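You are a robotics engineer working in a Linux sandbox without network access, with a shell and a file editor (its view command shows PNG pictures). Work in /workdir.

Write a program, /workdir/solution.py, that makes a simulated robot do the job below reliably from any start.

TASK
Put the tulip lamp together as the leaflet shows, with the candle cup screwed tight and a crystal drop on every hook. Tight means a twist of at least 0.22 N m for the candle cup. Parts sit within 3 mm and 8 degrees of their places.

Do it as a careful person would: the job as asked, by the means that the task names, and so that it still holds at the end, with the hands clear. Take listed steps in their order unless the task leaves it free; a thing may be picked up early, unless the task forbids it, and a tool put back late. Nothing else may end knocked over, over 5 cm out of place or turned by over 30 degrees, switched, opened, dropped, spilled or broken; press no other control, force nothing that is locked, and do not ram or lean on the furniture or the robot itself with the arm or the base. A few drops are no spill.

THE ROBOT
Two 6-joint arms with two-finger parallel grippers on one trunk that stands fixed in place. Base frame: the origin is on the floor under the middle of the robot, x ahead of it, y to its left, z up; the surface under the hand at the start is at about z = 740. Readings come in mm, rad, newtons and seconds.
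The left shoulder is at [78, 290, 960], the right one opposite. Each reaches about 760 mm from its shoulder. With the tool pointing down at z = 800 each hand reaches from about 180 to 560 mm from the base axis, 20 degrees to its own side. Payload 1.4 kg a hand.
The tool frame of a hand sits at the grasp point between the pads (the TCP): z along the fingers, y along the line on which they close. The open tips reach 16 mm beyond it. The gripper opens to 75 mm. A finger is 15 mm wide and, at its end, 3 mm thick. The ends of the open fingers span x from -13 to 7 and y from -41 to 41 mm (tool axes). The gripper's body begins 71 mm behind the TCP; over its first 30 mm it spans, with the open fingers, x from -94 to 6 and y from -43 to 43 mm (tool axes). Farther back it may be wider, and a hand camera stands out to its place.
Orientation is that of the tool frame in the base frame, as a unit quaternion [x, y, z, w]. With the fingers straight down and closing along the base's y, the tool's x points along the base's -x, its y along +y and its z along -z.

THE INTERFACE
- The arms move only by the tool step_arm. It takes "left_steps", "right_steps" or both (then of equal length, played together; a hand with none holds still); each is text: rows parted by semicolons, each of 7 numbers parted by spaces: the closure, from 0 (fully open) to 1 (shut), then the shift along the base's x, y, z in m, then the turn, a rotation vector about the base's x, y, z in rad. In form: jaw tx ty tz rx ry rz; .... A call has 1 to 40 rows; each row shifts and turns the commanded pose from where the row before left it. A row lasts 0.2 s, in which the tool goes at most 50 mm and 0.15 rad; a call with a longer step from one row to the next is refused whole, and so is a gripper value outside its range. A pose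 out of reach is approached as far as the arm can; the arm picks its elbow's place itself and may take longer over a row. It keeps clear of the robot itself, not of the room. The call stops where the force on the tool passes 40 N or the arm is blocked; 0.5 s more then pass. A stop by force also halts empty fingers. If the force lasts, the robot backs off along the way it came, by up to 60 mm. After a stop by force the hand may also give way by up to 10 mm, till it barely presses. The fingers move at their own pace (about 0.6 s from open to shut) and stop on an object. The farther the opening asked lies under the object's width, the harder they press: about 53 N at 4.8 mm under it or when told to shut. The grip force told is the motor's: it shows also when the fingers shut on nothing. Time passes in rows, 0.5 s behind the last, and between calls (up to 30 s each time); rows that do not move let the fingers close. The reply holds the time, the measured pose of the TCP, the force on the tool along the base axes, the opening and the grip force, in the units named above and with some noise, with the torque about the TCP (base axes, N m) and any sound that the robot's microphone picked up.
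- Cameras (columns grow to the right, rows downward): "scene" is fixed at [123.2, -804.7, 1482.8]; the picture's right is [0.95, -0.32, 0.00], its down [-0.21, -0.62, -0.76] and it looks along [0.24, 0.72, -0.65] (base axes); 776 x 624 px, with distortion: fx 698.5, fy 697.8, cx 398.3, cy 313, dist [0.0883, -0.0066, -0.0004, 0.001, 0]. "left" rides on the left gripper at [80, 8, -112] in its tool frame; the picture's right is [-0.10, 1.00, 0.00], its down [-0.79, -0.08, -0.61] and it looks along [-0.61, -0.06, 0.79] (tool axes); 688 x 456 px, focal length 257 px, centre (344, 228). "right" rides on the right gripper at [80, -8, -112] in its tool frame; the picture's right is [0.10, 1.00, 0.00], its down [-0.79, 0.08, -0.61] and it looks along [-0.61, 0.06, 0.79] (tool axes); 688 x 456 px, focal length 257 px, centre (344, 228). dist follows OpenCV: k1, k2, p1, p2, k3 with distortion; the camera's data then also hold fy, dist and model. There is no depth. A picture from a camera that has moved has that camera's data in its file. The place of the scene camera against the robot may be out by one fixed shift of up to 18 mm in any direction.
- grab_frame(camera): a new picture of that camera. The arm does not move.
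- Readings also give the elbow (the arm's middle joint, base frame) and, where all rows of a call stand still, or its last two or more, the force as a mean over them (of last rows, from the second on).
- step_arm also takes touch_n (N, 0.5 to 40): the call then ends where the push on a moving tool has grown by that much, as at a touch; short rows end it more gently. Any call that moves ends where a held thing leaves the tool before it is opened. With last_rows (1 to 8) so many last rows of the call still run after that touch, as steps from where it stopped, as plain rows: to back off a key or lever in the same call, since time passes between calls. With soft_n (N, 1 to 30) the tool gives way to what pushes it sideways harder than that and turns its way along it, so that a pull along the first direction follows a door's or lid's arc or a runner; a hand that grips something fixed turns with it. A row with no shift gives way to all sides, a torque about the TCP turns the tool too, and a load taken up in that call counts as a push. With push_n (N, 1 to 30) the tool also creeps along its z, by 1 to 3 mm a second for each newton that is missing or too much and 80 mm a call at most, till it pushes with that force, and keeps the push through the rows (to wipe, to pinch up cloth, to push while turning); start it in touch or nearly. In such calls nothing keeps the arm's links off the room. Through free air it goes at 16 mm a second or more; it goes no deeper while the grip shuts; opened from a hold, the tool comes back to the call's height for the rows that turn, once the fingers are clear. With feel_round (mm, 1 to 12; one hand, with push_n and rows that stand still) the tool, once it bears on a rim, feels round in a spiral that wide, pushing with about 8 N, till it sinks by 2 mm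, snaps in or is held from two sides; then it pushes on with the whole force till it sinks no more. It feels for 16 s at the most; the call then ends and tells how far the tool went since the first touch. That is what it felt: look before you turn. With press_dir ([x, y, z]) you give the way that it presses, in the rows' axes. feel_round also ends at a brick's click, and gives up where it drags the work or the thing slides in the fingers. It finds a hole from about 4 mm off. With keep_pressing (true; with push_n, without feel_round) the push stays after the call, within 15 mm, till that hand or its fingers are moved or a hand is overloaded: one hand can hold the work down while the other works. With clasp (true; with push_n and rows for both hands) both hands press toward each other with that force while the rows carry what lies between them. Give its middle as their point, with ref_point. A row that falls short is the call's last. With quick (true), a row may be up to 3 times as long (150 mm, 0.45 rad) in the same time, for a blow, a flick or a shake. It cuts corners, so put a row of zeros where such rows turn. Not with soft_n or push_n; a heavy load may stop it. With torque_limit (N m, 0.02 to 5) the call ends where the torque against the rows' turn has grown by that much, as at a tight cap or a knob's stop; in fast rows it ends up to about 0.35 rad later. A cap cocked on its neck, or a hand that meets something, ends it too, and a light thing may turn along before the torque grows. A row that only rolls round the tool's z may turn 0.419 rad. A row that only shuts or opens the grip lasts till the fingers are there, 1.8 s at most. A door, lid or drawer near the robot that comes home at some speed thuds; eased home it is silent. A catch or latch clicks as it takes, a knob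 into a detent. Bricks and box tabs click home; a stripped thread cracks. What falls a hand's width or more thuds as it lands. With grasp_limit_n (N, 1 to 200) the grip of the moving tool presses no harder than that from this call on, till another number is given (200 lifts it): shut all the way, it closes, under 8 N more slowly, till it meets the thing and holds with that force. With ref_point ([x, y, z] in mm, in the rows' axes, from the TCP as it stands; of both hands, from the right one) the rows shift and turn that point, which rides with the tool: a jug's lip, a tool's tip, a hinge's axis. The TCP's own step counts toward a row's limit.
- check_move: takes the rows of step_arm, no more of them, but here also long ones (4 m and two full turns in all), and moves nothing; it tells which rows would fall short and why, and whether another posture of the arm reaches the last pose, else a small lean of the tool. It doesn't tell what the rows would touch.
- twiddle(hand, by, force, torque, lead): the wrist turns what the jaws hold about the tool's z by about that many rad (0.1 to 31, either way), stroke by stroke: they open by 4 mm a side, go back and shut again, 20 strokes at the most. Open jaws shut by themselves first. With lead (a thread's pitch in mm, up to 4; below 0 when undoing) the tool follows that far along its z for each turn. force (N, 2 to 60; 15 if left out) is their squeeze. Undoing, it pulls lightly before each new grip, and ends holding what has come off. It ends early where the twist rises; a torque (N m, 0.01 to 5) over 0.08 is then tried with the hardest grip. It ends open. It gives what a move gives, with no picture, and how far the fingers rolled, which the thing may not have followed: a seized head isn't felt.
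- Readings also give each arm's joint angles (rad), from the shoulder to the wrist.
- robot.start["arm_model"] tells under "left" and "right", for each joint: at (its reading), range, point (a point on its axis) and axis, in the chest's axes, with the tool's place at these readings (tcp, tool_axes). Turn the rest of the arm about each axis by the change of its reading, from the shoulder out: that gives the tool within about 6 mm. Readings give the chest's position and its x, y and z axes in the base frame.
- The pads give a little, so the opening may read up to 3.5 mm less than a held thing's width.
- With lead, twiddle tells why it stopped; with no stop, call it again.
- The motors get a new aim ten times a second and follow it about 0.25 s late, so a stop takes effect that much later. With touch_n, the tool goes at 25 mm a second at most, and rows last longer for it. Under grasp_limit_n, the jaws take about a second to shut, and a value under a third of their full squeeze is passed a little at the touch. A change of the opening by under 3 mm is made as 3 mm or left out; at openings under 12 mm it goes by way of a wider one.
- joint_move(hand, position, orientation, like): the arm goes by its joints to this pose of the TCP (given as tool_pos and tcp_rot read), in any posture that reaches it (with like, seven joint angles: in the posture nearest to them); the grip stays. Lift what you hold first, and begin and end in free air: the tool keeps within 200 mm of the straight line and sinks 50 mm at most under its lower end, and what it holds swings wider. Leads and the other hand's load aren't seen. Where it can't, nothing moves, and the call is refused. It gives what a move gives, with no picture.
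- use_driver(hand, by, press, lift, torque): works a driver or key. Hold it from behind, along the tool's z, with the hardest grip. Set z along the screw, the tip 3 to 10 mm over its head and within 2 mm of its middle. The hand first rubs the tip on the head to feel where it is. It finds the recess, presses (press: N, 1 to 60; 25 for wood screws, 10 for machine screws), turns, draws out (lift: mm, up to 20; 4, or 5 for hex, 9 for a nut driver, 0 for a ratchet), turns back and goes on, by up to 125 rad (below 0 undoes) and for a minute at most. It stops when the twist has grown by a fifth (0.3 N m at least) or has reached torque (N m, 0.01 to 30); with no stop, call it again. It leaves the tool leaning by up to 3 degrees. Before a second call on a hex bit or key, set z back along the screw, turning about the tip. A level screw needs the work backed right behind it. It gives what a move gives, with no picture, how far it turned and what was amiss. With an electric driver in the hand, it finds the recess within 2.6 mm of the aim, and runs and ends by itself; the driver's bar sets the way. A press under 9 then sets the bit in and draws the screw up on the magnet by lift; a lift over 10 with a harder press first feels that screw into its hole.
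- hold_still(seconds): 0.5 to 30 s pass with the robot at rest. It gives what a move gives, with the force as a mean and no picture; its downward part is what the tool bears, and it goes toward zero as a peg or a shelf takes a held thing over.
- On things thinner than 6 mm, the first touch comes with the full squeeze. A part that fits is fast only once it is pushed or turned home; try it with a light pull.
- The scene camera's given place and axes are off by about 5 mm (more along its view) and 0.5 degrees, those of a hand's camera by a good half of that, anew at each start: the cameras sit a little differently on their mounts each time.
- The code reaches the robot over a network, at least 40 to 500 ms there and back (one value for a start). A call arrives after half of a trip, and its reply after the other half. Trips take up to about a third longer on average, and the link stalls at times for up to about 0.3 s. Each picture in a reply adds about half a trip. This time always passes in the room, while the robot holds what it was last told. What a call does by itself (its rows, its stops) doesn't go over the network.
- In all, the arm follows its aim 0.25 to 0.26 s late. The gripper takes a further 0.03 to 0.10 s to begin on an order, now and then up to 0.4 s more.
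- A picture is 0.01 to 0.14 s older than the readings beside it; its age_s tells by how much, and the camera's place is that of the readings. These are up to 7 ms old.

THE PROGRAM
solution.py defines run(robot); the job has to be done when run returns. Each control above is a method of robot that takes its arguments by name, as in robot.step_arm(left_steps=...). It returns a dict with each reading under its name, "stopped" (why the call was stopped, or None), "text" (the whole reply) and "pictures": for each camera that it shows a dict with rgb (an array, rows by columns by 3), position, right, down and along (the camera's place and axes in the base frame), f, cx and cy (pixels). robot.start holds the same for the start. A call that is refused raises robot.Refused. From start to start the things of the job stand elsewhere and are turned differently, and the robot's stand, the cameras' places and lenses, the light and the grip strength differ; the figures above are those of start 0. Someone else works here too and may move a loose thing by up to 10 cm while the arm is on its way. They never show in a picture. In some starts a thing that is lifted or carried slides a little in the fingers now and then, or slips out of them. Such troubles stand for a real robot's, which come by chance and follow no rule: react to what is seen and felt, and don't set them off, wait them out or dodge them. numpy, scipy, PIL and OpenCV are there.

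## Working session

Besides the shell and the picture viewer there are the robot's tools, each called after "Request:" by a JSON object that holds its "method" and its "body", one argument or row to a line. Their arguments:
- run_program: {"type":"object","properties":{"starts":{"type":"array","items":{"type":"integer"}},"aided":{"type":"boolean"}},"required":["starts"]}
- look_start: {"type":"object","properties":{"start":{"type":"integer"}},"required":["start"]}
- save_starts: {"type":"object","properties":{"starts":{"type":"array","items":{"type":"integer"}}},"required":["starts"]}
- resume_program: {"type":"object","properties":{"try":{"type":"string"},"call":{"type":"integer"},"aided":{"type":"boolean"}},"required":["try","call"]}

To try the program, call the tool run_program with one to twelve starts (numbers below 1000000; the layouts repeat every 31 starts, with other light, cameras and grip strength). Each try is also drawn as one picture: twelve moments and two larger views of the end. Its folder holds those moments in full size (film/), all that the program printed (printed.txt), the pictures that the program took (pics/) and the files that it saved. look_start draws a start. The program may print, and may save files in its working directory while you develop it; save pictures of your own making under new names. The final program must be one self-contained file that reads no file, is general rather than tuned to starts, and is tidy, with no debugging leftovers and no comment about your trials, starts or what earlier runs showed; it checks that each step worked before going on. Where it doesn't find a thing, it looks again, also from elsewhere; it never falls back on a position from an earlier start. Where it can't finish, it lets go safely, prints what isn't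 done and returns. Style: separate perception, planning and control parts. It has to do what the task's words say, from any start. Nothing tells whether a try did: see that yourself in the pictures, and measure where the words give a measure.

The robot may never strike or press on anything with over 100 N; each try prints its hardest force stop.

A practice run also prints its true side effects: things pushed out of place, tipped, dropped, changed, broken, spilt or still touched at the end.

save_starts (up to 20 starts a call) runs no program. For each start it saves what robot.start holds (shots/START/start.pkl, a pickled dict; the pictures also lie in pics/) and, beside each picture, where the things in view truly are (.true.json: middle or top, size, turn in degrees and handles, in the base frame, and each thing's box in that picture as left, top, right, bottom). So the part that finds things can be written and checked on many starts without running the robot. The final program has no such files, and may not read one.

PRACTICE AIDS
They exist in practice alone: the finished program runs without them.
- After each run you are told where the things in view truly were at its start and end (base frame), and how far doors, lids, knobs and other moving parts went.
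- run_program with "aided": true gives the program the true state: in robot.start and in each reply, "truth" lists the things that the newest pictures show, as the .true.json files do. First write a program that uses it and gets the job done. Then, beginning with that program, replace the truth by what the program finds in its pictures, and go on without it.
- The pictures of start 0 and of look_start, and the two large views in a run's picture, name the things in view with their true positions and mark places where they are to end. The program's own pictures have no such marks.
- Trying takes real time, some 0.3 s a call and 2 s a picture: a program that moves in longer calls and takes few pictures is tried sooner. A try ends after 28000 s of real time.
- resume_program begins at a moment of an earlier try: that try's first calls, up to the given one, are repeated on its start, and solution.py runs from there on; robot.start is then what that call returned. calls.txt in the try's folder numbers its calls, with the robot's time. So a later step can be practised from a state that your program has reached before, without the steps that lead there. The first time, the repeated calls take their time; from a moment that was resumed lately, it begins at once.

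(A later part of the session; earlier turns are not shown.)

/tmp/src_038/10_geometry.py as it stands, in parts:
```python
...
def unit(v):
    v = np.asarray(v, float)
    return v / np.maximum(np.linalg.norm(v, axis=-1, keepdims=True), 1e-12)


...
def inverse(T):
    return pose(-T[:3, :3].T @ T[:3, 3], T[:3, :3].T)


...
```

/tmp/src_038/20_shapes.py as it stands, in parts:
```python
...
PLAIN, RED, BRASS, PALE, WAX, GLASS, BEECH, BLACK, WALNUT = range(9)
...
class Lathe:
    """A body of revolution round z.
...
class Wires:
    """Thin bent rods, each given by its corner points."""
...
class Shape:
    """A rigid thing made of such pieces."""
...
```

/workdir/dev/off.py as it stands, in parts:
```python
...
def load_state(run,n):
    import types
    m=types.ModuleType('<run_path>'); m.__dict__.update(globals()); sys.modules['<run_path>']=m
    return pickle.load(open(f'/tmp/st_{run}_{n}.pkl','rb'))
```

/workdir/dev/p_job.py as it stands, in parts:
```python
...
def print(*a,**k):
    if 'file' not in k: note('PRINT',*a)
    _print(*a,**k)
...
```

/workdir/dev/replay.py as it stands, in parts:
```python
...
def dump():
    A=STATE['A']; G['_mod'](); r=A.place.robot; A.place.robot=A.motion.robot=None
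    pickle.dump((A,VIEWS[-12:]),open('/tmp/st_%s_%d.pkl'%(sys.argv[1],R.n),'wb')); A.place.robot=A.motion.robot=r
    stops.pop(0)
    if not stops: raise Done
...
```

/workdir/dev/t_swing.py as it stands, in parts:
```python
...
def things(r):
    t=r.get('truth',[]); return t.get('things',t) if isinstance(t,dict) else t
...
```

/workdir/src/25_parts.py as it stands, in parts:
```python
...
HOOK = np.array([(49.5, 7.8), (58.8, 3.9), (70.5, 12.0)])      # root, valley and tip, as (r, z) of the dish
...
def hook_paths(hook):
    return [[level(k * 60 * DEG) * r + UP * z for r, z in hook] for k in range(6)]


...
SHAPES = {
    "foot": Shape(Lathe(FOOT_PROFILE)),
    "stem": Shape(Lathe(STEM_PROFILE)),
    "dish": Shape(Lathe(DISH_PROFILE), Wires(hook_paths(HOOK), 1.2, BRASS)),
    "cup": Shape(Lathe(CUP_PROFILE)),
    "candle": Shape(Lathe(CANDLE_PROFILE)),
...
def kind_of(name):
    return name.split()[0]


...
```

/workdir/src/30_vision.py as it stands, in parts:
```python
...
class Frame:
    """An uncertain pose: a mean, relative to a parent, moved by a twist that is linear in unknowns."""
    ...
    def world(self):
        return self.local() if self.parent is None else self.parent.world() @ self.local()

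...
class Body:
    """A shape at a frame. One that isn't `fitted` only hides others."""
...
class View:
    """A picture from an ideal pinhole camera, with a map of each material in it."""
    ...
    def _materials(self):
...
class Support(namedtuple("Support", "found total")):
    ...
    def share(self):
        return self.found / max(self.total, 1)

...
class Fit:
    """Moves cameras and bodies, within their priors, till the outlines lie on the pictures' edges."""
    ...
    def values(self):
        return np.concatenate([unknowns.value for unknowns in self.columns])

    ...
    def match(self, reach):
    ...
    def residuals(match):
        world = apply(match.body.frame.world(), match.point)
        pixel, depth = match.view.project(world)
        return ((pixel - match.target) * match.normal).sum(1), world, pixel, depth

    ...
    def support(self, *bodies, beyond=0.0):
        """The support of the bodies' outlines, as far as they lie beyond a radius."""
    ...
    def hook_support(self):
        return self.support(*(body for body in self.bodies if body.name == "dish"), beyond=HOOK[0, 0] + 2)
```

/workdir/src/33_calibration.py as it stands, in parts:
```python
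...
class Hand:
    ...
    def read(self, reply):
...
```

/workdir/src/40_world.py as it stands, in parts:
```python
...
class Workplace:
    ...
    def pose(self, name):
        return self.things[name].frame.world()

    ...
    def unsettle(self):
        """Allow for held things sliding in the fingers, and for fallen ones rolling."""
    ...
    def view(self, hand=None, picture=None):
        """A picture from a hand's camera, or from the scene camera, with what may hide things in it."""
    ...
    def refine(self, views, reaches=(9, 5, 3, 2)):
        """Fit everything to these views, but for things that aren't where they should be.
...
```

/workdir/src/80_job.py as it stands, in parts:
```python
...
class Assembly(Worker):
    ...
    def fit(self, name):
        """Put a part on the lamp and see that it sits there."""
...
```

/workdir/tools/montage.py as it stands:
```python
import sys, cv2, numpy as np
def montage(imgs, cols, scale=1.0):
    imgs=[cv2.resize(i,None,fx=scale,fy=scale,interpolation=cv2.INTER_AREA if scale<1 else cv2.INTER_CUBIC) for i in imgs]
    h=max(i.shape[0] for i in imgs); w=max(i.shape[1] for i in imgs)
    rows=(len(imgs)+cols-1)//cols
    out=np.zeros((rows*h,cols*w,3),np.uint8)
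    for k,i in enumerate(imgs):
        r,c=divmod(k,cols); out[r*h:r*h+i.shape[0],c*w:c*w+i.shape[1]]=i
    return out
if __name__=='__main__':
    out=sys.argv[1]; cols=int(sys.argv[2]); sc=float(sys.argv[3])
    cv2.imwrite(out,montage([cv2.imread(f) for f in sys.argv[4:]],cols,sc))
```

```bash
cd /workdir; cat > /tmp/c.py <<'EOF'
exec(open('/workdir/dev/off.py').read())
out=[]
for k,l in enumerate(open('/tmp/dish_calls.txt')):
    run,n=l.split(); A,V=load_state(run,int(n)); P=A.place; V=V[-2:] if k>=17 else V[-1:]
    P.unsettle(); s=P.refine(V); T=P.pose('dish'); B=inverse(T)
    for v in V:
        others=[(b.name,b.shape,B@b.frame.world()) for b in list(P.things.values())+v.screens if b.name not in('dish','trunk')]
        out.append((run,n,np.uint8(np.clip(v.rgb+.5,0,255)),v.f,v.centre,B@v.frame.world(),[(a,pickle.dumps(None) if a in SHAPES or 'drop' in a else [p.corners for p in sh.pieces if hasattr(p,'corners')],t) for a,sh,t in others]))
        print(run,n,round(s['dish'].share(),2),np.round((B@v.frame.world())[:3,3]))
pickle.dump(out,open('/tmp/dish_views.pkl','wb'))
EOF
python3 /tmp/c.py; rm /tmp/st_04*
cat > /tmp/di.py <<'EOF'
exec(open('/workdir/dev/off.py').read())
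D=pickle.load(open('/tmp/dish_views.pkl','rb')); VS=[]
for run,n,rgb,f,c,T,others in D:
    v=View(dict(rgb=rgb,f=f,cx=c[0],cy=c[1]),Frame(T)); v.rgb=rgb.astype(np.float32); v.maps=v._materials().astype(np.float32)
    v.screens=[Body(a,SHAPES[kind_of(a)] if isinstance(s,bytes) else Shape(*map(Block,s)),Frame(t),False) for a,s,t in others if len(s) and np.linalg.norm(t[:3,3])<250]; VS.append(v)
ELEV=np.array([np.degrees(np.arcsin(unit(v.frame.world()[:3,3])[2])) for v in VS])
def evaluate(prof,hook=HOOK,hist=False,wr=1.2,draw=()):
    sh=Shape(Lathe(prof),Wires(hook_paths(hook),wr,BRASS)); out=[]; R=[]; ims=[]
    for k,v in enumerate(VS):
        b=Body('dish',sh,Frame(np.eye(4),(1,1,.5,.004,.004,.02))); fit=Fit([v],[b]).run((4,3,2))
        T=b.frame.world(); out.append([T[2,3],np.hypot(*T[:2,3]),fit.support(b).share(),fit.hook_support().share()])
        if k in draw:
            m=fit.matches[0]; e,w,px,d=fit.residuals(m); im=cv2.resize(np.uint8(np.clip(v.rgb*1.2,0,255))[...,::-1],None,fx=4,fy=4,interpolation=cv2.INTER_CUBIC)
            for q,g in zip((px+.5)*4-.5,(m.strength>.3)&(np.abs(e)<1.2)): cv2.circle(im,tuple(np.int32(np.round(q)).tolist()),2,(0,255,0) if g else (255,80,0),-1)
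            ims.append(np.ascontiguousarray(cv2.getRectSubPix(im,(1000,400),tuple(map(float,px.mean(0)*4)))[::-1,::-1]))
        if hist:
            fit.match(5)
            for m in fit.matches:
                e,w,px,d=fit.residuals(m); R.append(np.c_[np.hypot(*m.point[:,:2].T),m.point[:,2],-e*d/m.view.f,m.strength,np.full(len(e),ELEV[k]>30)])
    out=np.array(out); print('z %.1f  xy %.1f low %.2f high %.2f min %.2f hooks %.2f'%(out[:,0].mean(),out[:,1].mean(),out[ELEV<30,2].mean(),out[ELEV>=30,2].mean(),out[:,2].min(),out[:,3].mean()))
    if draw: cv2.imwrite('/workdir/view/m.png',montage(ims,2,1))
    if hist:
        R=np.vstack(R)
        for top in (0,1):
            print('high' if top else 'low')
            for r,z,*_ in prof[:-1]:
                on=(np.hypot(R[:,0]-r,R[:,1]-z)<1e-3)&(R[:,4]==top)
                if on.sum()>30: print('  ',(r,z),on.sum(),np.round(100*np.histogram(R[on,2],np.arange(-2.25,2.3,.5),weights=R[on,3])[0]/on.sum()).astype(int))
    return out
EOF
cat /tmp/di.py > /tmp/c.py; echo "print(ELEV.round()); evaluate(DISH_PROFILE,hist=True,draw=(0,2,5,10,17,18,19,20))" >> /tmp/c.py; python3 /tmp/c.py
```

```text
045_start199 146 0.35 [  42. -142.   40.]
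045_start199 128 0.36 [145. -34.  40.]
042_start168 95 0.34 [  44. -146.   38.]
042_start168 185 0.33 [147. -35.  37.]
042_start168 167 0.34 [145. -37.  39.]
045_start199 109 0.51 [ 97. 181.  64.]
045_start191 79 0.58 [-58. 139.  67.]
042_start168 75 0.51 [208.  11.  65.]
042_start160 81 0.61 [146. -17.  67.]
045_start205 76 0.57 [138.  16.  90.]
042_start174 84 0.6 [139. -10.  87.]
045_start216 100 0.62 [  75. -101.  111.]
045_start209 76 0.66 [114. -52. 114.]
045_start198 79 0.67 [-69. -70. 128.]
045_start186 87 0.7 [-99. -27. 125.]
045_start200 94 0.67 [ 72. -34. 147.]
045_start194 97 0.74 [-59. -56. 147.]
045_start209 133 0.54 [  -6. -130.  127.]
045_start209 133 0.54 [284. -20.  69.]
045_start198 118 0.58 [ -28. -105.  160.]
045_start198 118 0.58 [ 265. -100.   73.]
045_start191 120 0.52 [ 96. 100.  94.]
045_start191 120 0.52 [-218.  186.   65.]
045_start205 122 0.54 [ 53.  67. 190.]
045_start205 122 0.54 [-212.  196.   65.]
045_start216 141 0.53 [ 89. -61. 167.]
045_start216 141 0.53 [123. 261.  67.]
045_start186 125 0.56 [-140.   10.   91.]
045_start186 125 0.56 [  89. -265.   65.]
[15. 15. 14. 14. 15. 17. 24. 17. 25. 33. 32. 41. 42. 52. 51. 62. 61. 44. 14. 56. 14. 34. 13. 66. 13. 57. 13. 33. 13.]
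z -0.0  xy 0.7 low 0.48 high 0.67 min 0.36 hooks 0.63
low
   (20, 0) 99 [1 1 2 3 3 5 3 5 4]
   (47, 9) 516 [13 20 13  8 10  5  3  3  1]
   (47.5, 13.2) 1342 [ 0  1  2  7 28 31  8  2  1]
   (16, 10.5) 615 [ 0  1 26 10 10  1  0  1  0]
   (4.2, 10.5) 152 [ 0  0  2  1 15 24 24  5  1]
high
   (47, 9) 643 [15 22 13 12  7  2  1  0  0]
   (47.5, 13.2) 1052 [ 1  5 12 14 24 25 14  2  1]
   (16, 10.5) 669 [ 2  1  2  5 57  5  0  0  0]
   (4.2, 10.5) 154 [ 0  0  0 16 70  5  1  1  1]
```

View /workdir/view/m.png

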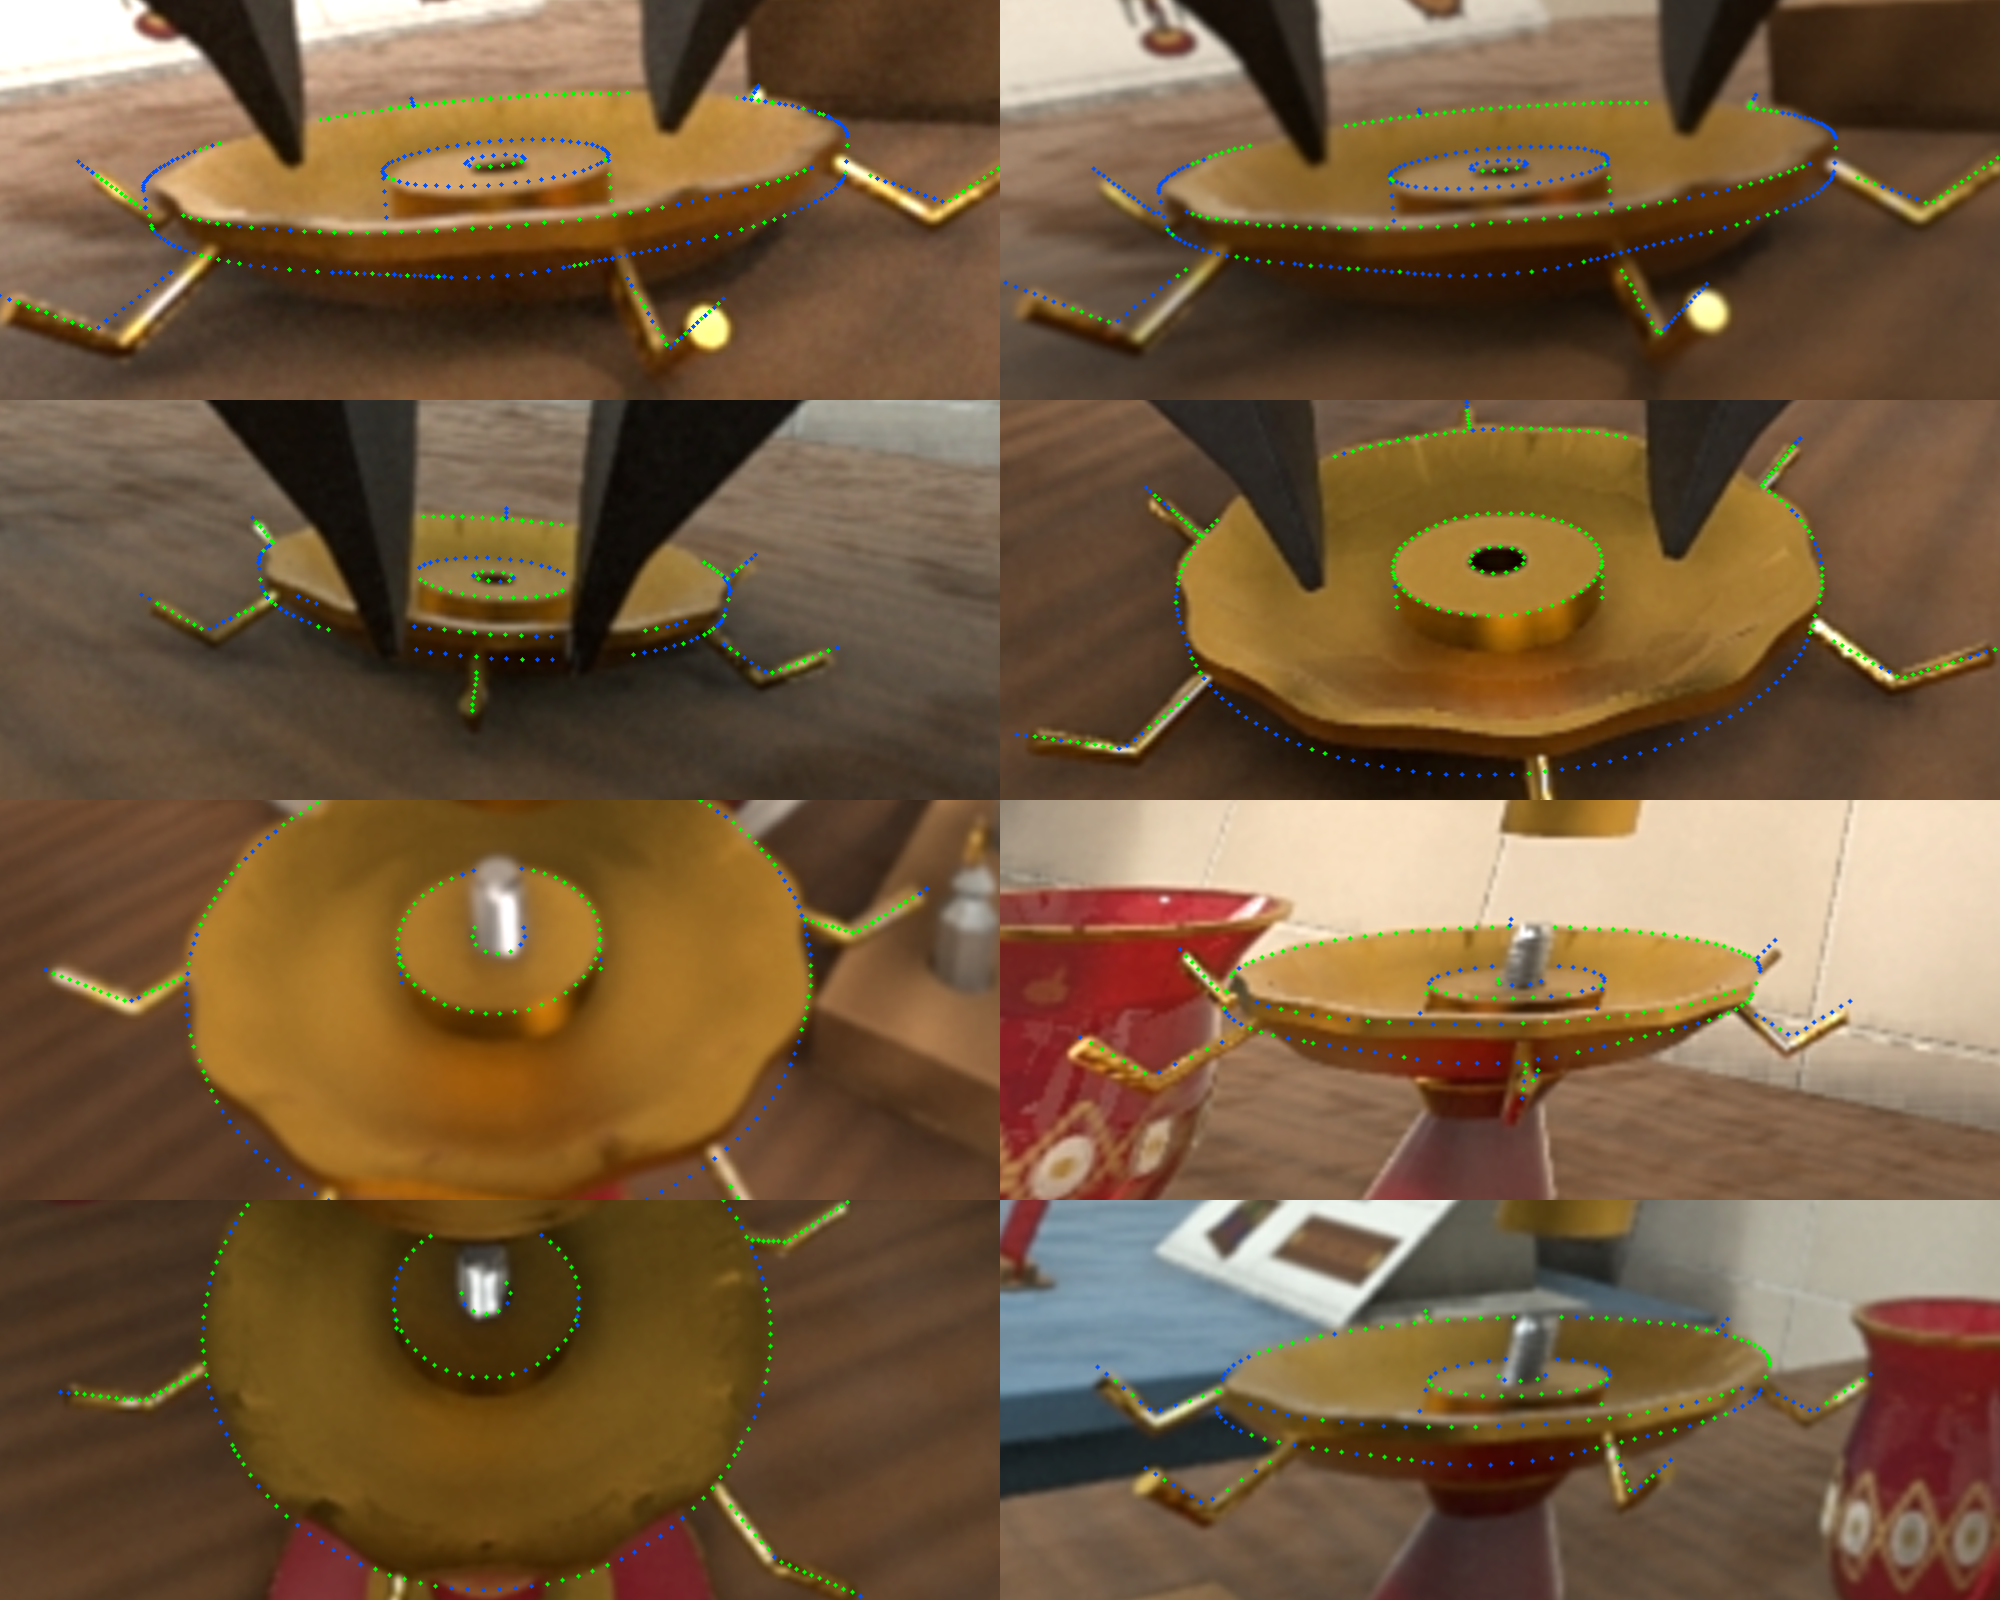

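```bash
cd /workdir && wc -l src/*.py && cat /tmp/di.py
```

```text
    22 src/00_head.py
   110 src/10_geometry.py
   245 src/20_shapes.py
    77 src/25_parts.py
   141 src/27_robot.py
   290 src/30_vision.py
   130 src/33_calibration.py
   157 src/35_search.py
   316 src/40_world.py
   556 src/50_planning.py
   168 src/60_control.py
   299 src/70_skills.py
   272 src/80_job.py
  2783 total
exec(open('/workdir/dev/off.py').read())
D=pickle.load(open('/tmp/dish_views.pkl','rb')); VS=[]
for run,n,rgb,f,c,T,others in D:
    v=View(dict(rgb=rgb,f=f,cx=c[0],cy=c[1]),Frame(T)); v.rgb=rgb.astype(np.float32); v.maps=v._materials().astype(np.float32)
    v.screens=[Body(a,SHAPES[kind_of(a)] if isinstance(s,bytes) else Shape(*map(Block,s)),Frame(t),False) for a,s,t in others if len(s) and np.linalg.norm(t[:3,3])<250]; VS.append(v)
ELEV=np.array([np.degrees(np.arcsin(unit(v.frame.world()[:3,3])[2])) for v in VS])
def evaluate(prof,hook=HOOK,hist=False,wr=1.2,draw=()):
    sh=Shape(Lathe(prof),Wires(hook_paths(hook),wr,BRASS)); out=[]; R=[]; ims=[]
    for k,v in enumerate(VS):
        b=Body('dish',sh,Frame(np.eye(4),(1,1,.5,.004,.004,.02))); fit=Fit([v],[b]).run((4,3,2))
        T=b.frame.world(); out.append([T[2,3],np.hypot(*T[:2,3]),fit.support(b).share(),fit.hook_support().share()])
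        if k in draw:
            m=fit.matches[0]; e,w,px,d=fit.residuals(m); im=cv2.resize(np.uint8(np.clip(v.rgb*1.2,0,255))[...,::-1],None,fx=4,fy=4,interpolation=cv2.INTER_CUBIC)
            for q,g in zip((px+.5)*4-.5,(m.strength>.3)&(np.abs(e)<1.2)): cv2.circle(im,tuple(np.int32(np.round(q)).tolist()),2,(0,255,0) if g else (255,80,0),-1)
            ims.append(np.ascontiguousarray(cv2.getRectSubPix(im,(1000,400),tuple(map(float,px.mean(0)*4)))[::-1,::-1]))
        if hist:
            fit.match(5)
            for m in fit.matches:
                e,w,px,d=fit.residuals(m); R.append(np.c_[np.hypot(*m.point[:,:2].T),m.point[:,2],-e*d/m.view.f,m.strength,np.full(len(e),ELEV[k]>30)])
    out=np.array(out); print('z %.1f  xy %.1f low %.2f high %.2f min %.2f hooks %.2f'%(out[:,0].mean(),out[:,1].mean(),out[ELEV<30,2].mean(),out[ELEV>=30,2].mean(),out[:,2].min(),out[:,3].mean()))
    if draw: cv2.imwrite('/workdir/view/m.png',montage(ims,2,1))
    if hist:
        R=np.vstack(R)
        for top in (0,1):
            print('high' if top else 'low')
            for r,z,*_ in prof[:-1]:
                on=(np.hypot(R[:,0]-r,R[:,1]-z)<1e-3)&(R[:,4]==top)
                if on.sum()>30: print('  ',(r,z),on.sum(),np.round(100*np.histogram(R[on,2],np.arange(-2.25,2.3,.5),weights=R[on,3])[0]/on.sum()).astype(int))
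    return out
```

```bash
cd /workdir && cat src/25_parts.py && cat src/70_skills.py
```

```text
FOOT_PROFILE = [(0, 0, RED, 0), (54, 0, RED, 0), (58.3, 4, BRASS, 0), (56.3, 6.9, RED, 1), (44, 13, RED, 0),
                (30, 18, BRASS, 1), (15, 25, BRASS, 0), (3.9, 27, PLAIN, 0), (3.9, 150.3, PLAIN, 0),
                (2.7, 151.7, PLAIN, 0), (0, 151.7, PLAIN, 0)]
STEM_HALF = [(5.4, 0), (13.6, 0), (13.6, 6.5), (9.8, 13.2), (15.6, 27.5), (18.2, 39)]
STEM_PROFILE = ([(r, z, RED, 0) for r, z in STEM_HALF + [(19, 50)]]
                + [(r, 100 - z, RED, r < 6) for r, z in STEM_HALF[::-1]] + [(5.4, 0, RED, 0)])
DISH_PROFILE = [(4.2, 0, BRASS, 0), (20, 0, BRASS, 0), (47, 9, BRASS, 0), (47.5, 13.2, BRASS, 0), (30, 4, BRASS, 0),
                (16, 3, BRASS, 0), (16, 10.5, BRASS, 1), (4.2, 10.5, BRASS, 1), (4.2, 0, BRASS, 0)]
CUP_PROFILE = [(0, 0, BRASS, 0), (13, 0, BRASS, 0), (13, 18, BRASS, 0), (27.2, 19.2, BRASS, 0),
               (27.5, 36.3, BRASS, 0), (23.5, 35.7, BRASS, 1), (23.5, 23, BRASS, 0), (13.5, 23, BRASS, 0),
               (13.6, 40.4, BRASS, 1), (10.3, 39.9, BRASS, 1), (10.3, 23, BRASS, 0), (0, 23, BRASS, 0)]
CANDLE_PROFILE = [(0, 0, WAX, 0), (10, 0, WAX, 0), (10, 72, WAX, 0), (2.5, 80, WAX, 0), (0, 80, WAX, 0)]
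SHADE_PROFILE = [(20, 0, RED, 0), (22, 0, RED, 0), (22, 16.5, RED, 0), (32.4, 30, RED, 0), (39, 45, PLAIN, 0),
                 (40, 57, PLAIN, 0), (38.5, 68, RED, 0), (33.2, 97, RED, 0), (35.5, 108, PLAIN, 0), (43.3, 118.5, BRASS, 1),
                 (45, 119.4, BRASS, 0), (45, 121, BRASS, 0), (43.3, 121.8, BRASS, 0), (41.2, 120.9, RED, 1),
                 (31, 97.5, RED, 0), (37, 55, RED, 0), (20, 18, RED, 0), (20, 0, RED, 0)]
DROP_PROFILES = [[(0, 0), (8, 12), (8, 44), (2.9, 52)], [(2.9, 52), (5.8, 55.5), (2.4, 60)]]     # prism and bead
HOOK = np.array([(49.5, 7.8), (58.8, 3.9), (70.5, 12.0)])      # root, valley and tip, as (r, z) of the dish
EYE_HEIGHT, EYE_RADIUS = 66.8, 7.0
EYE_PLAY = 4.2                                                 # how far a hook can be off the eye's middle
RACK_HEIGHT = 28.0
SHADE_LIP, SHADE_FLARE = (39.0, 115.0), 24 * DEG               # (r, z) of the flared lip, and its lean


def hook_paths(hook):
    return [[level(k * 60 * DEG) * r + UP * z for r, z in hook] for k in range(6)]


def faceted(profile):
    return Block([level(k * 45 * DEG) * r + UP * z for r, z in profile for k in range(8 if r else 1)], GLASS)


def eye_path(height, radius):
    return [[(0, radius * np.sin(a), height + radius * np.cos(a)) for a in (np.arange(9) + 0.5) * 45 * DEG]]


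SHAPES = {
    "foot": Shape(Lathe(FOOT_PROFILE)),
    "stem": Shape(Lathe(STEM_PROFILE)),
    "dish": Shape(Lathe(DISH_PROFILE), Wires(hook_paths(HOOK), 1.2, BRASS)),
    "cup": Shape(Lathe(CUP_PROFILE)),
    "candle": Shape(Lathe(CANDLE_PROFILE)),
    "shade": Shape(Lathe(SHADE_PROFILE)),
    "drop": Shape(*map(faceted, DROP_PROFILES), Wires(eye_path(EYE_HEIGHT, EYE_RADIUS), 1.0, BRASS)),
    "rack": Shape(box((-65, -105, 0), (65, 105, RACK_HEIGHT), BEECH)),
    "block": Shape(box((-30, -30, 0), (30, 30, 25), BEECH)),
    "leaflet": Shape(slab([(-96, 4), (-93, 2), (45, 265), (48, 263)], 210, PALE),
                     slab([(-80, 0), (96, 0), (48, 240)], 150, PLAIN), spacing=25.0),
}
RACK_HOLES = [(x, y, 5.0) for x in (-35, 35) for y in (-70, 0, 70)]


MASSES = {"foot": 0.7, "stem": 0.08, "dish": 0.06, "cup": 0.05, "candle": 0.02, "shade": 0.06, "drop": 0.015}    # kg
ROD_TOP = 151.7
SEATS = {"stem": 30.0, "dish": 130.0, "cup": 140.0, "candle": 163.0, "shade": 163.0}     # heights on the foot
# The heights on the foot at which a part's lower end is clear of the lamp, and at which it begins to fit.
TOPS = {"stem": ROD_TOP, "dish": ROD_TOP, "cup": ROD_TOP, "candle": SEATS["cup"] + 40, "shade": SEATS["candle"] + 82}
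ENTRIES = dict(TOPS, shade=SEATS["cup"] + 36)
THREAD_START = 143.5

# The tilts, in degrees, at which a part can come to rest when it has fallen over.
FALLEN = {"stem": [90], "cup": [90, 52, 180], "candle": [90], "shade": [88, 180], "drop": [90]}


def kind_of(name):
    return name.split()[0]


def rest_tilt(name, T):
    """Of the tilts at which a thing can rest, the one nearest to this pose's."""
    return min([0] + FALLEN.get(kind_of(name), []), key=lambda tilt: abs(tilt * DEG - lean(T)))


def resting(kind, tilt):
    """The pose of a thing that rests on the origin, tilted toward x. A drop lies on one of its facets."""
    shape, R = SHAPES[kind], rotation([0, tilt * DEG, 0]) @ rotation(UP * (kind == "drop") * 22.5 * DEG)
    return pose(-(R @ shape.middle) * (1, 1, 0) - (shape.cloud @ R[2]).min() * UP, R) if tilt else np.eye(4)
# ======================================================================
# Skills: moving, looking, taking and leaving
# ======================================================================

# Where the left hand looks over the table from, and where it rests: x, y, z, then heading and tilt in degrees.
SURVEY = [(300, 170, 1010, -30, 8), (440, 330, 1000, -20, 20), (330, 330, 1040, 12, 14), (250, 400, 1000, -10, 5)]
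SECOND_SURVEY = [(470, 150, 1050, -25, 30), (520, 300, 1060, 10, 35), (400, 460, 1020, 5, 20), (290, 260, 980, -45, 0)]
RESTS = [SURVEY[-1], (215, 460, 1040, 35, 10), (420, 440, 1100, 15, 40), (130, 490, 1060, 70, 10), (480, 300, 1130, 0, 55)]
GRIP_FORCES = {"candle": 20, "drop": 25}                         # N; the other parts get the full squeeze


def posture_at(hand, stop):
    x, y, z, azimuth, tilt = stop
    return hand.kinematics.joints(pose((x, y * hand.side, z), tool_axes(azimuth * DEG * hand.side, tilt * DEG)))


def posture(hand, tool):
    q = hand.posture_for(tool)
    if hand.kinematics.slack(q) < -0.02:
        raise Trouble(f"the {hand.name} arm can't reach there")
    return q


class Worker:
    """What the robot can do with any of the things."""

    def __init__(self, robot):
        self.place = Workplace(robot)
        self.planner = Planner(self.place)
        self.motion = Motion(robot, self.place.hands)
        self.handled = []                                       # what has been taken hold of in the present step
        self.evidence = 0.4                                     # the share of an outline that has to show

    # ---- moving

    def travel(self, hand, *tools):
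        """Go to the first of these poses through free air. The other arm makes way for all of them."""
        other, postures = self.place.other(hand), [posture(hand, tool) for tool in tools]
        needed = [solid for q in postures for solid in arm_solids(hand, q, hand.opening, load_of(hand))]
        if min(gap(a, b, ARM_GUARD) for a in needed for b in present_solids(other)) < 12 or not self.go(hand, postures[0]):
            self.park(other, needed)
            if not self.go(hand, postures[0]):
                raise Trouble(f"the {hand.name} arm has no free way")

    def go(self, hand, q, room=0.0, keep_off=()):
        """Go round everything as it stands to a posture, if that has this much room. Returns whether it did."""
        beside = present_solids(self.place.other(hand))
        if Clearance(self.place, hand, hand.opening, load_of(hand), other_arm=beside + list(keep_off))(q, room) < room:
            return False
        if joint_distance(hand.q, q) < 0.02:
            return True
        path = route(Clearance(self.place, hand, hand.opening, load_of(hand), other_arm=beside), q)
        if path is not None and self.motion.follow(hand, path, 150.0 if hand.held else 220.0):
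            raise Trouble(f"the {hand.name} arm was stopped on its way")
        return path is not None

    def park(self, hand, keep_off=()):
        """Put a hand out of the way. Returns whether it did."""
        return any(self.go(hand, posture_at(hand, stop), 12, keep_off) for stop in RESTS)

    def reach(self, hand, *tools, speed=80.0, free=True):
        """Take the tool along straight lines. Unless it moves `free`, it goes on pressing at the end."""
        path = []
        for start, end in zip((hand.tool(),) + tools, tools):
            path += [posture(hand, tool) for tool in straight(start, end)]
        if self.motion.follow(hand, path, speed, free):
            raise Trouble(f"the {hand.name} hand met something")

    def withdraw(self, hand, distance=STANDOFF):
        self.reach(hand, drawn_back(hand, hand.tool(), distance))

    def trim(self, hand, point, target, way, tolerance, nudges=5):
        """Nudge the wrist till a point of the tool frame lies on the line through `target` along `way`."""
        across, drive = np.eye(3) - np.outer(way, way), self.motion.drives[hand]
        bias = drive.bias
        for count in range(nudges + 1):
            here = apply(hand.tool(), point)
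            error = across @ (target - here)
            if np.linalg.norm(error) < tolerance:
                return
            if np.linalg.norm(error) < 8 and count < nudges:
                change = np.linalg.lstsq(across @ hand.point_jacobian(here)[:, 3:5], error, rcond=None)[0]
                self.motion.nudge(hand, np.r_[0, 0, 0, np.clip(change, -0.012, 0.012), 0])
        drive.bias = bias                                       # the hand is probably in touch with something

    # ---- looking

    def views_from(self, stops):
        """What each hand's camera sees from those of the stops that it can get to, and the scene."""
        views = []
        for hand in self.place.hands:
            self.park(self.place.other(hand))
            views += [self.place.view(hand) for stop in stops if self.go(hand, posture_at(hand, stop), 20)]
        return views + [self.place.view()]

    def survey(self):
        """Look over the whole table."""
        place, pictures = self.place, self.motion.robot.start["pictures"]
        views = []
        if place.table is None:
            views = [place.view(hand, pictures[hand.name]) for hand in place.hands] + [place.view(None, pictures["scene"])]
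            for hand, view in zip(place.hands, views):
                place.gauge_camera(hand, view)
        for hand in place.hands:
            self.motion.jaws(hand, 0)
        for hand in place.hands:
            self.park(hand)
            place.gauge_camera(hand, place.view(hand))
        for stops in (SURVEY, SECOND_SURVEY):
            views += self.views_from(stops)
            place.survey(views)
            if set(LOOKS) <= set(place.things):
                return
        missing = [kind for kind in LOOKS if kind not in place.things and kind not in ("leaflet", "block")]
        if missing:
            raise Trouble("not in sight: " + ", ".join(missing))

    def look(self, hands, wanted):
        """Bring the estimate up to date from these hands' cameras, above all of one thing. Returns each thing's support."""
        place = self.place
        place.unsettle()
        views = [place.view(hand) for hand in hands]
        support = place.refine(views)
        found = [name for name in place.strays(support, wanted)
                 if place.search(name, views, place.pose(name)[:3, 3], [rest_tilt(name, place.pose(name))], support[name])]
        found += [hand for hand in hands if hand.held and support[hand.held.name].share() < 0.58
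                  and place.search_in_hand(hand, views, support[hand.held.name])]
        support = place.refine(views) if found else support
        return place.refine(views) if place.search_turn(views, support["hooks"]) else support

    def sees(self, name, *hands):
        """Whether a look with these hands' cameras, else with both, shows a thing where it is taken to be."""
        return self.look(hands or self.place.hands, name)[name].sure(self.evidence + 0.07 * (kind_of(name) == "drop"))

    def watch(self, hand, points, way):
        """Put the other hand where its camera sees these points from the side, while this one goes its way."""
        other, tool = self.place.other(hand), self.tool_with(hand, way.goal)
        later = (arm_solids(hand, posture(hand, tool), hand.opening, load_of(hand))
                 + arm_solids(hand, posture(hand, drawn_back(hand, tool, 35)), hand.hold.opening))
        sight = np.mean(points, axis=0) - apply(hand.tool(), CAMERA_PLACE)
        q = self.planner.viewpoint(other, np.array(points), present_solids(hand), later, sight)
        if q is not None:
            self.go(other, q)

    def views_of(self, point):
        """What the cameras see, at one time, of the table round a point."""
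        place = self.place
        points = np.r_[point[:2], TABLE_Z + 30] + 100 * np.array([level(k * np.pi / 2) for k in range(4)] + [0 * UP])
        unknown = [(Shape(box((-150, -150, 0), (150, 150, 50)), spacing=40.0), upright(*point[:2]))]
        for hand in place.hands:
            q = self.planner.viewpoint(hand, points, present_solids(place.other(hand)), unknown, slope=25 * DEG)
            if q is None or not self.go(hand, q):
                self.park(hand)
        return [place.view(hand) for hand in place.hands] + [place.view()]

    def seek(self, name):
        """Find a thing again, near where it was last or else anywhere, and whatever it has knocked over."""
        place, last = self.place, self.place.pose(name)[:3, 3]
        for stops in (None, SURVEY, SECOND_SURVEY):
            views = self.views_from(stops) if stops else self.views_of(last)
            for other in place.strays(place.refine(views), name):
                if other != name:
                    place.relocate(other, views, place.pose(other)[:3, 3])
            if place.relocate(name, views, None if stops else last):
                place.refine(views)
                return
        raise Trouble(f"the {name} is nowhere to be seen")

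    # ---- taking

    def pick_up(self, errand, holds=None):
        """Take a part and lift it clear, unless it is held already. Returns the hand."""
        place, name = self.place, errand.name
        if place.holder(name):
            return place.holder(name)
        self.handled.append(name)
        for _ in range(4):
            pick = self.planner.pick(errand, holds)[1]
            if pick is None:
                raise Trouble(f"the {name} is out of reach")
            tool = place.pose(name) @ pick.tool
            place.failed_approaches.append((pick.hand, tool))
            if self.approach(name, pick, [shifted(tool, 30 * UP)]):
                self.close_on(name, pick)
                place.failed_approaches.pop()
                self.lift(pick.hand)
                return pick.hand
        raise Trouble(f"the {name} keeps being moved")

    def approach(self, name, pick, onward=()):
        """Bring the open fingers round a thing. Returns False if it has been moved."""
        place, (hand, hold, on_part) = self.place, pick
        planned = place.pose(name)
        tool, hand.hold = planned @ on_part, hold
        self.motion.jaws(hand, hold.opening)
        self.travel(hand, drawn_back(hand, tool), tool, *onward)
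        for distance in (14, 0, 14, 0):
            if not self.sees(name, hand):
                raise Trouble(f"the {name} isn't where it was")
            if np.linalg.norm((place.pose(name) @ on_part - planned @ on_part)[:3, 3]) > 12:
                self.reach(hand, drawn_back(hand, tool))
                return False
            tool = place.pose(name) @ on_part
            self.reach(hand, drawn_back(hand, tool, distance))
            if distance == 0:
                self.trim(hand, np.zeros(3), tool[:3, 3], tool[:3, 2], 1.8, nudges=3)
                miss = apply(inverse(tool), hand.tool()[:3, 3])
                if np.hypot(*miss[:2]) < 5 and miss[2] > -4.5:
                    return True
        raise Trouble(f"the fingers don't get round the {name}")

    def close_on(self, name, pick):
        place, (hand, hold, on_part) = self.place, pick
        self.motion.jaws(hand, 0, GRIP_FORCES.get(kind_of(name), 200))
        if not hand.grips():
            raise Trouble(f"the fingers missed the {name}")
        grip = inverse(hand.tool()) @ place.pose(name)
        grip[1, 3] -= (grip @ on_part)[1, 3]
        hand.held = place.things[name]
        place.attach(name, hand.frame, hold.scoop @ grip, loose(1.0, 0.02))

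    def lift(self, hand):
        """Raise what a hand holds till it is free, and see that it has come along."""
        name = hand.held.name
        for _ in range(2):
            self.reach(hand, drawn_in(hand, shifted(hand.tool(), self.planner.rise_to_clear(name) * UP)))
            if not self.sees(name, hand):
                raise Trouble(f"the {name} doesn't sit in the hand as it should")
            if self.planner.rise_to_clear(name) < 18:
                return

    # ---- leaving

    @staticmethod
    def tool_with(hand, T):
        """The tool's pose at which what it holds has this one."""
        return T @ inverse(hand.held.frame.local())

    def carry(self, errand, hand):
        """Bring what a hand holds to the start of the best way to its place. Returns that way."""
        way = self.planner.put(errand, hand, hand.held.frame.local(), hand.hold.opening)[1]
        if way is None:
            self.put_aside(hand)
            raise Trouble(f"the {errand.name} has to be taken anew")
        self.travel(hand, self.tool_with(hand, way.start), self.tool_with(hand, way.goal))
        return way

    def let_go(self, hand, parent, spread):
        """Open the fingers, take the thing as resting on `parent`, and draw back."""
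        place, name = self.place, hand.held.name
        T = place.pose(name)
        if parent is None:
            place.stand(name, T, 3.0)
        else:
            place.attach(name, place.things[parent].frame, inverse(place.pose(parent)) @ T, spread)
        hand.held = None
        self.motion.jaws(hand, hand.hold.opening)
        self.motion.relax(hand)
        self.withdraw(hand, 35)

    def set_down(self, errand, hand):
        """Leave what a hand holds on the table or in the rack."""
        way = self.carry(errand, hand)
        self.look([hand], errand.name)
        self.reach(hand, self.tool_with(hand, way.start), speed=40.0)
        self.reach(hand, self.tool_with(hand, shifted(way.goal, -1.5 * UP)), speed=40.0, free=False)
        self.let_go(hand, "rack" if "rack" in errand.met else None, loose(1.5, 0.05))
        if not self.sees(errand.name, hand):
            raise Trouble(f"the {errand.name} isn't where it was put")

    def make_handy(self, name):
        """If a part can't be taken for the lamp as it is, make room round it, or put it down nearer, upright or turned."""
        planner = self.planner
        for _ in range(5):
            if self.place.holder(name) or planner.pick_to_fit(name)[1]:
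                return
            errand = planner.fetching(name) if planner.can_lift(name) else planner.clearing(name)
            if errand is None:
                break
            self.set_down(errand, self.pick_up(errand, planner.holds_for(errand.name, far=True)))
        raise Trouble(f"the {name} is out of reach")

    def put_aside(self, hand):
        errand = self.planner.aside(hand)
        if errand is None:
            raise Trouble(f"there is nowhere to put the {hand.held.name}")
        self.set_down(errand, hand)

    def back_out(self):
        """Free the hands from whatever they were at."""
        for hand in self.place.hands:
            self.motion.bear_down(hand, 0)
            if hand.held:
                way = self.planner.way_out(hand.held.name)
                self.reach(hand, *(drawn_in(hand, self.tool_with(hand, T)) for T in way), speed=40.0)
            elif hand.hold:
                self.motion.jaws(hand, max(hand.hold.opening, hand.opening))
                if Clearance(self.place, hand, hand.opening)(hand.q) < 12:
                    self.withdraw(hand)
```

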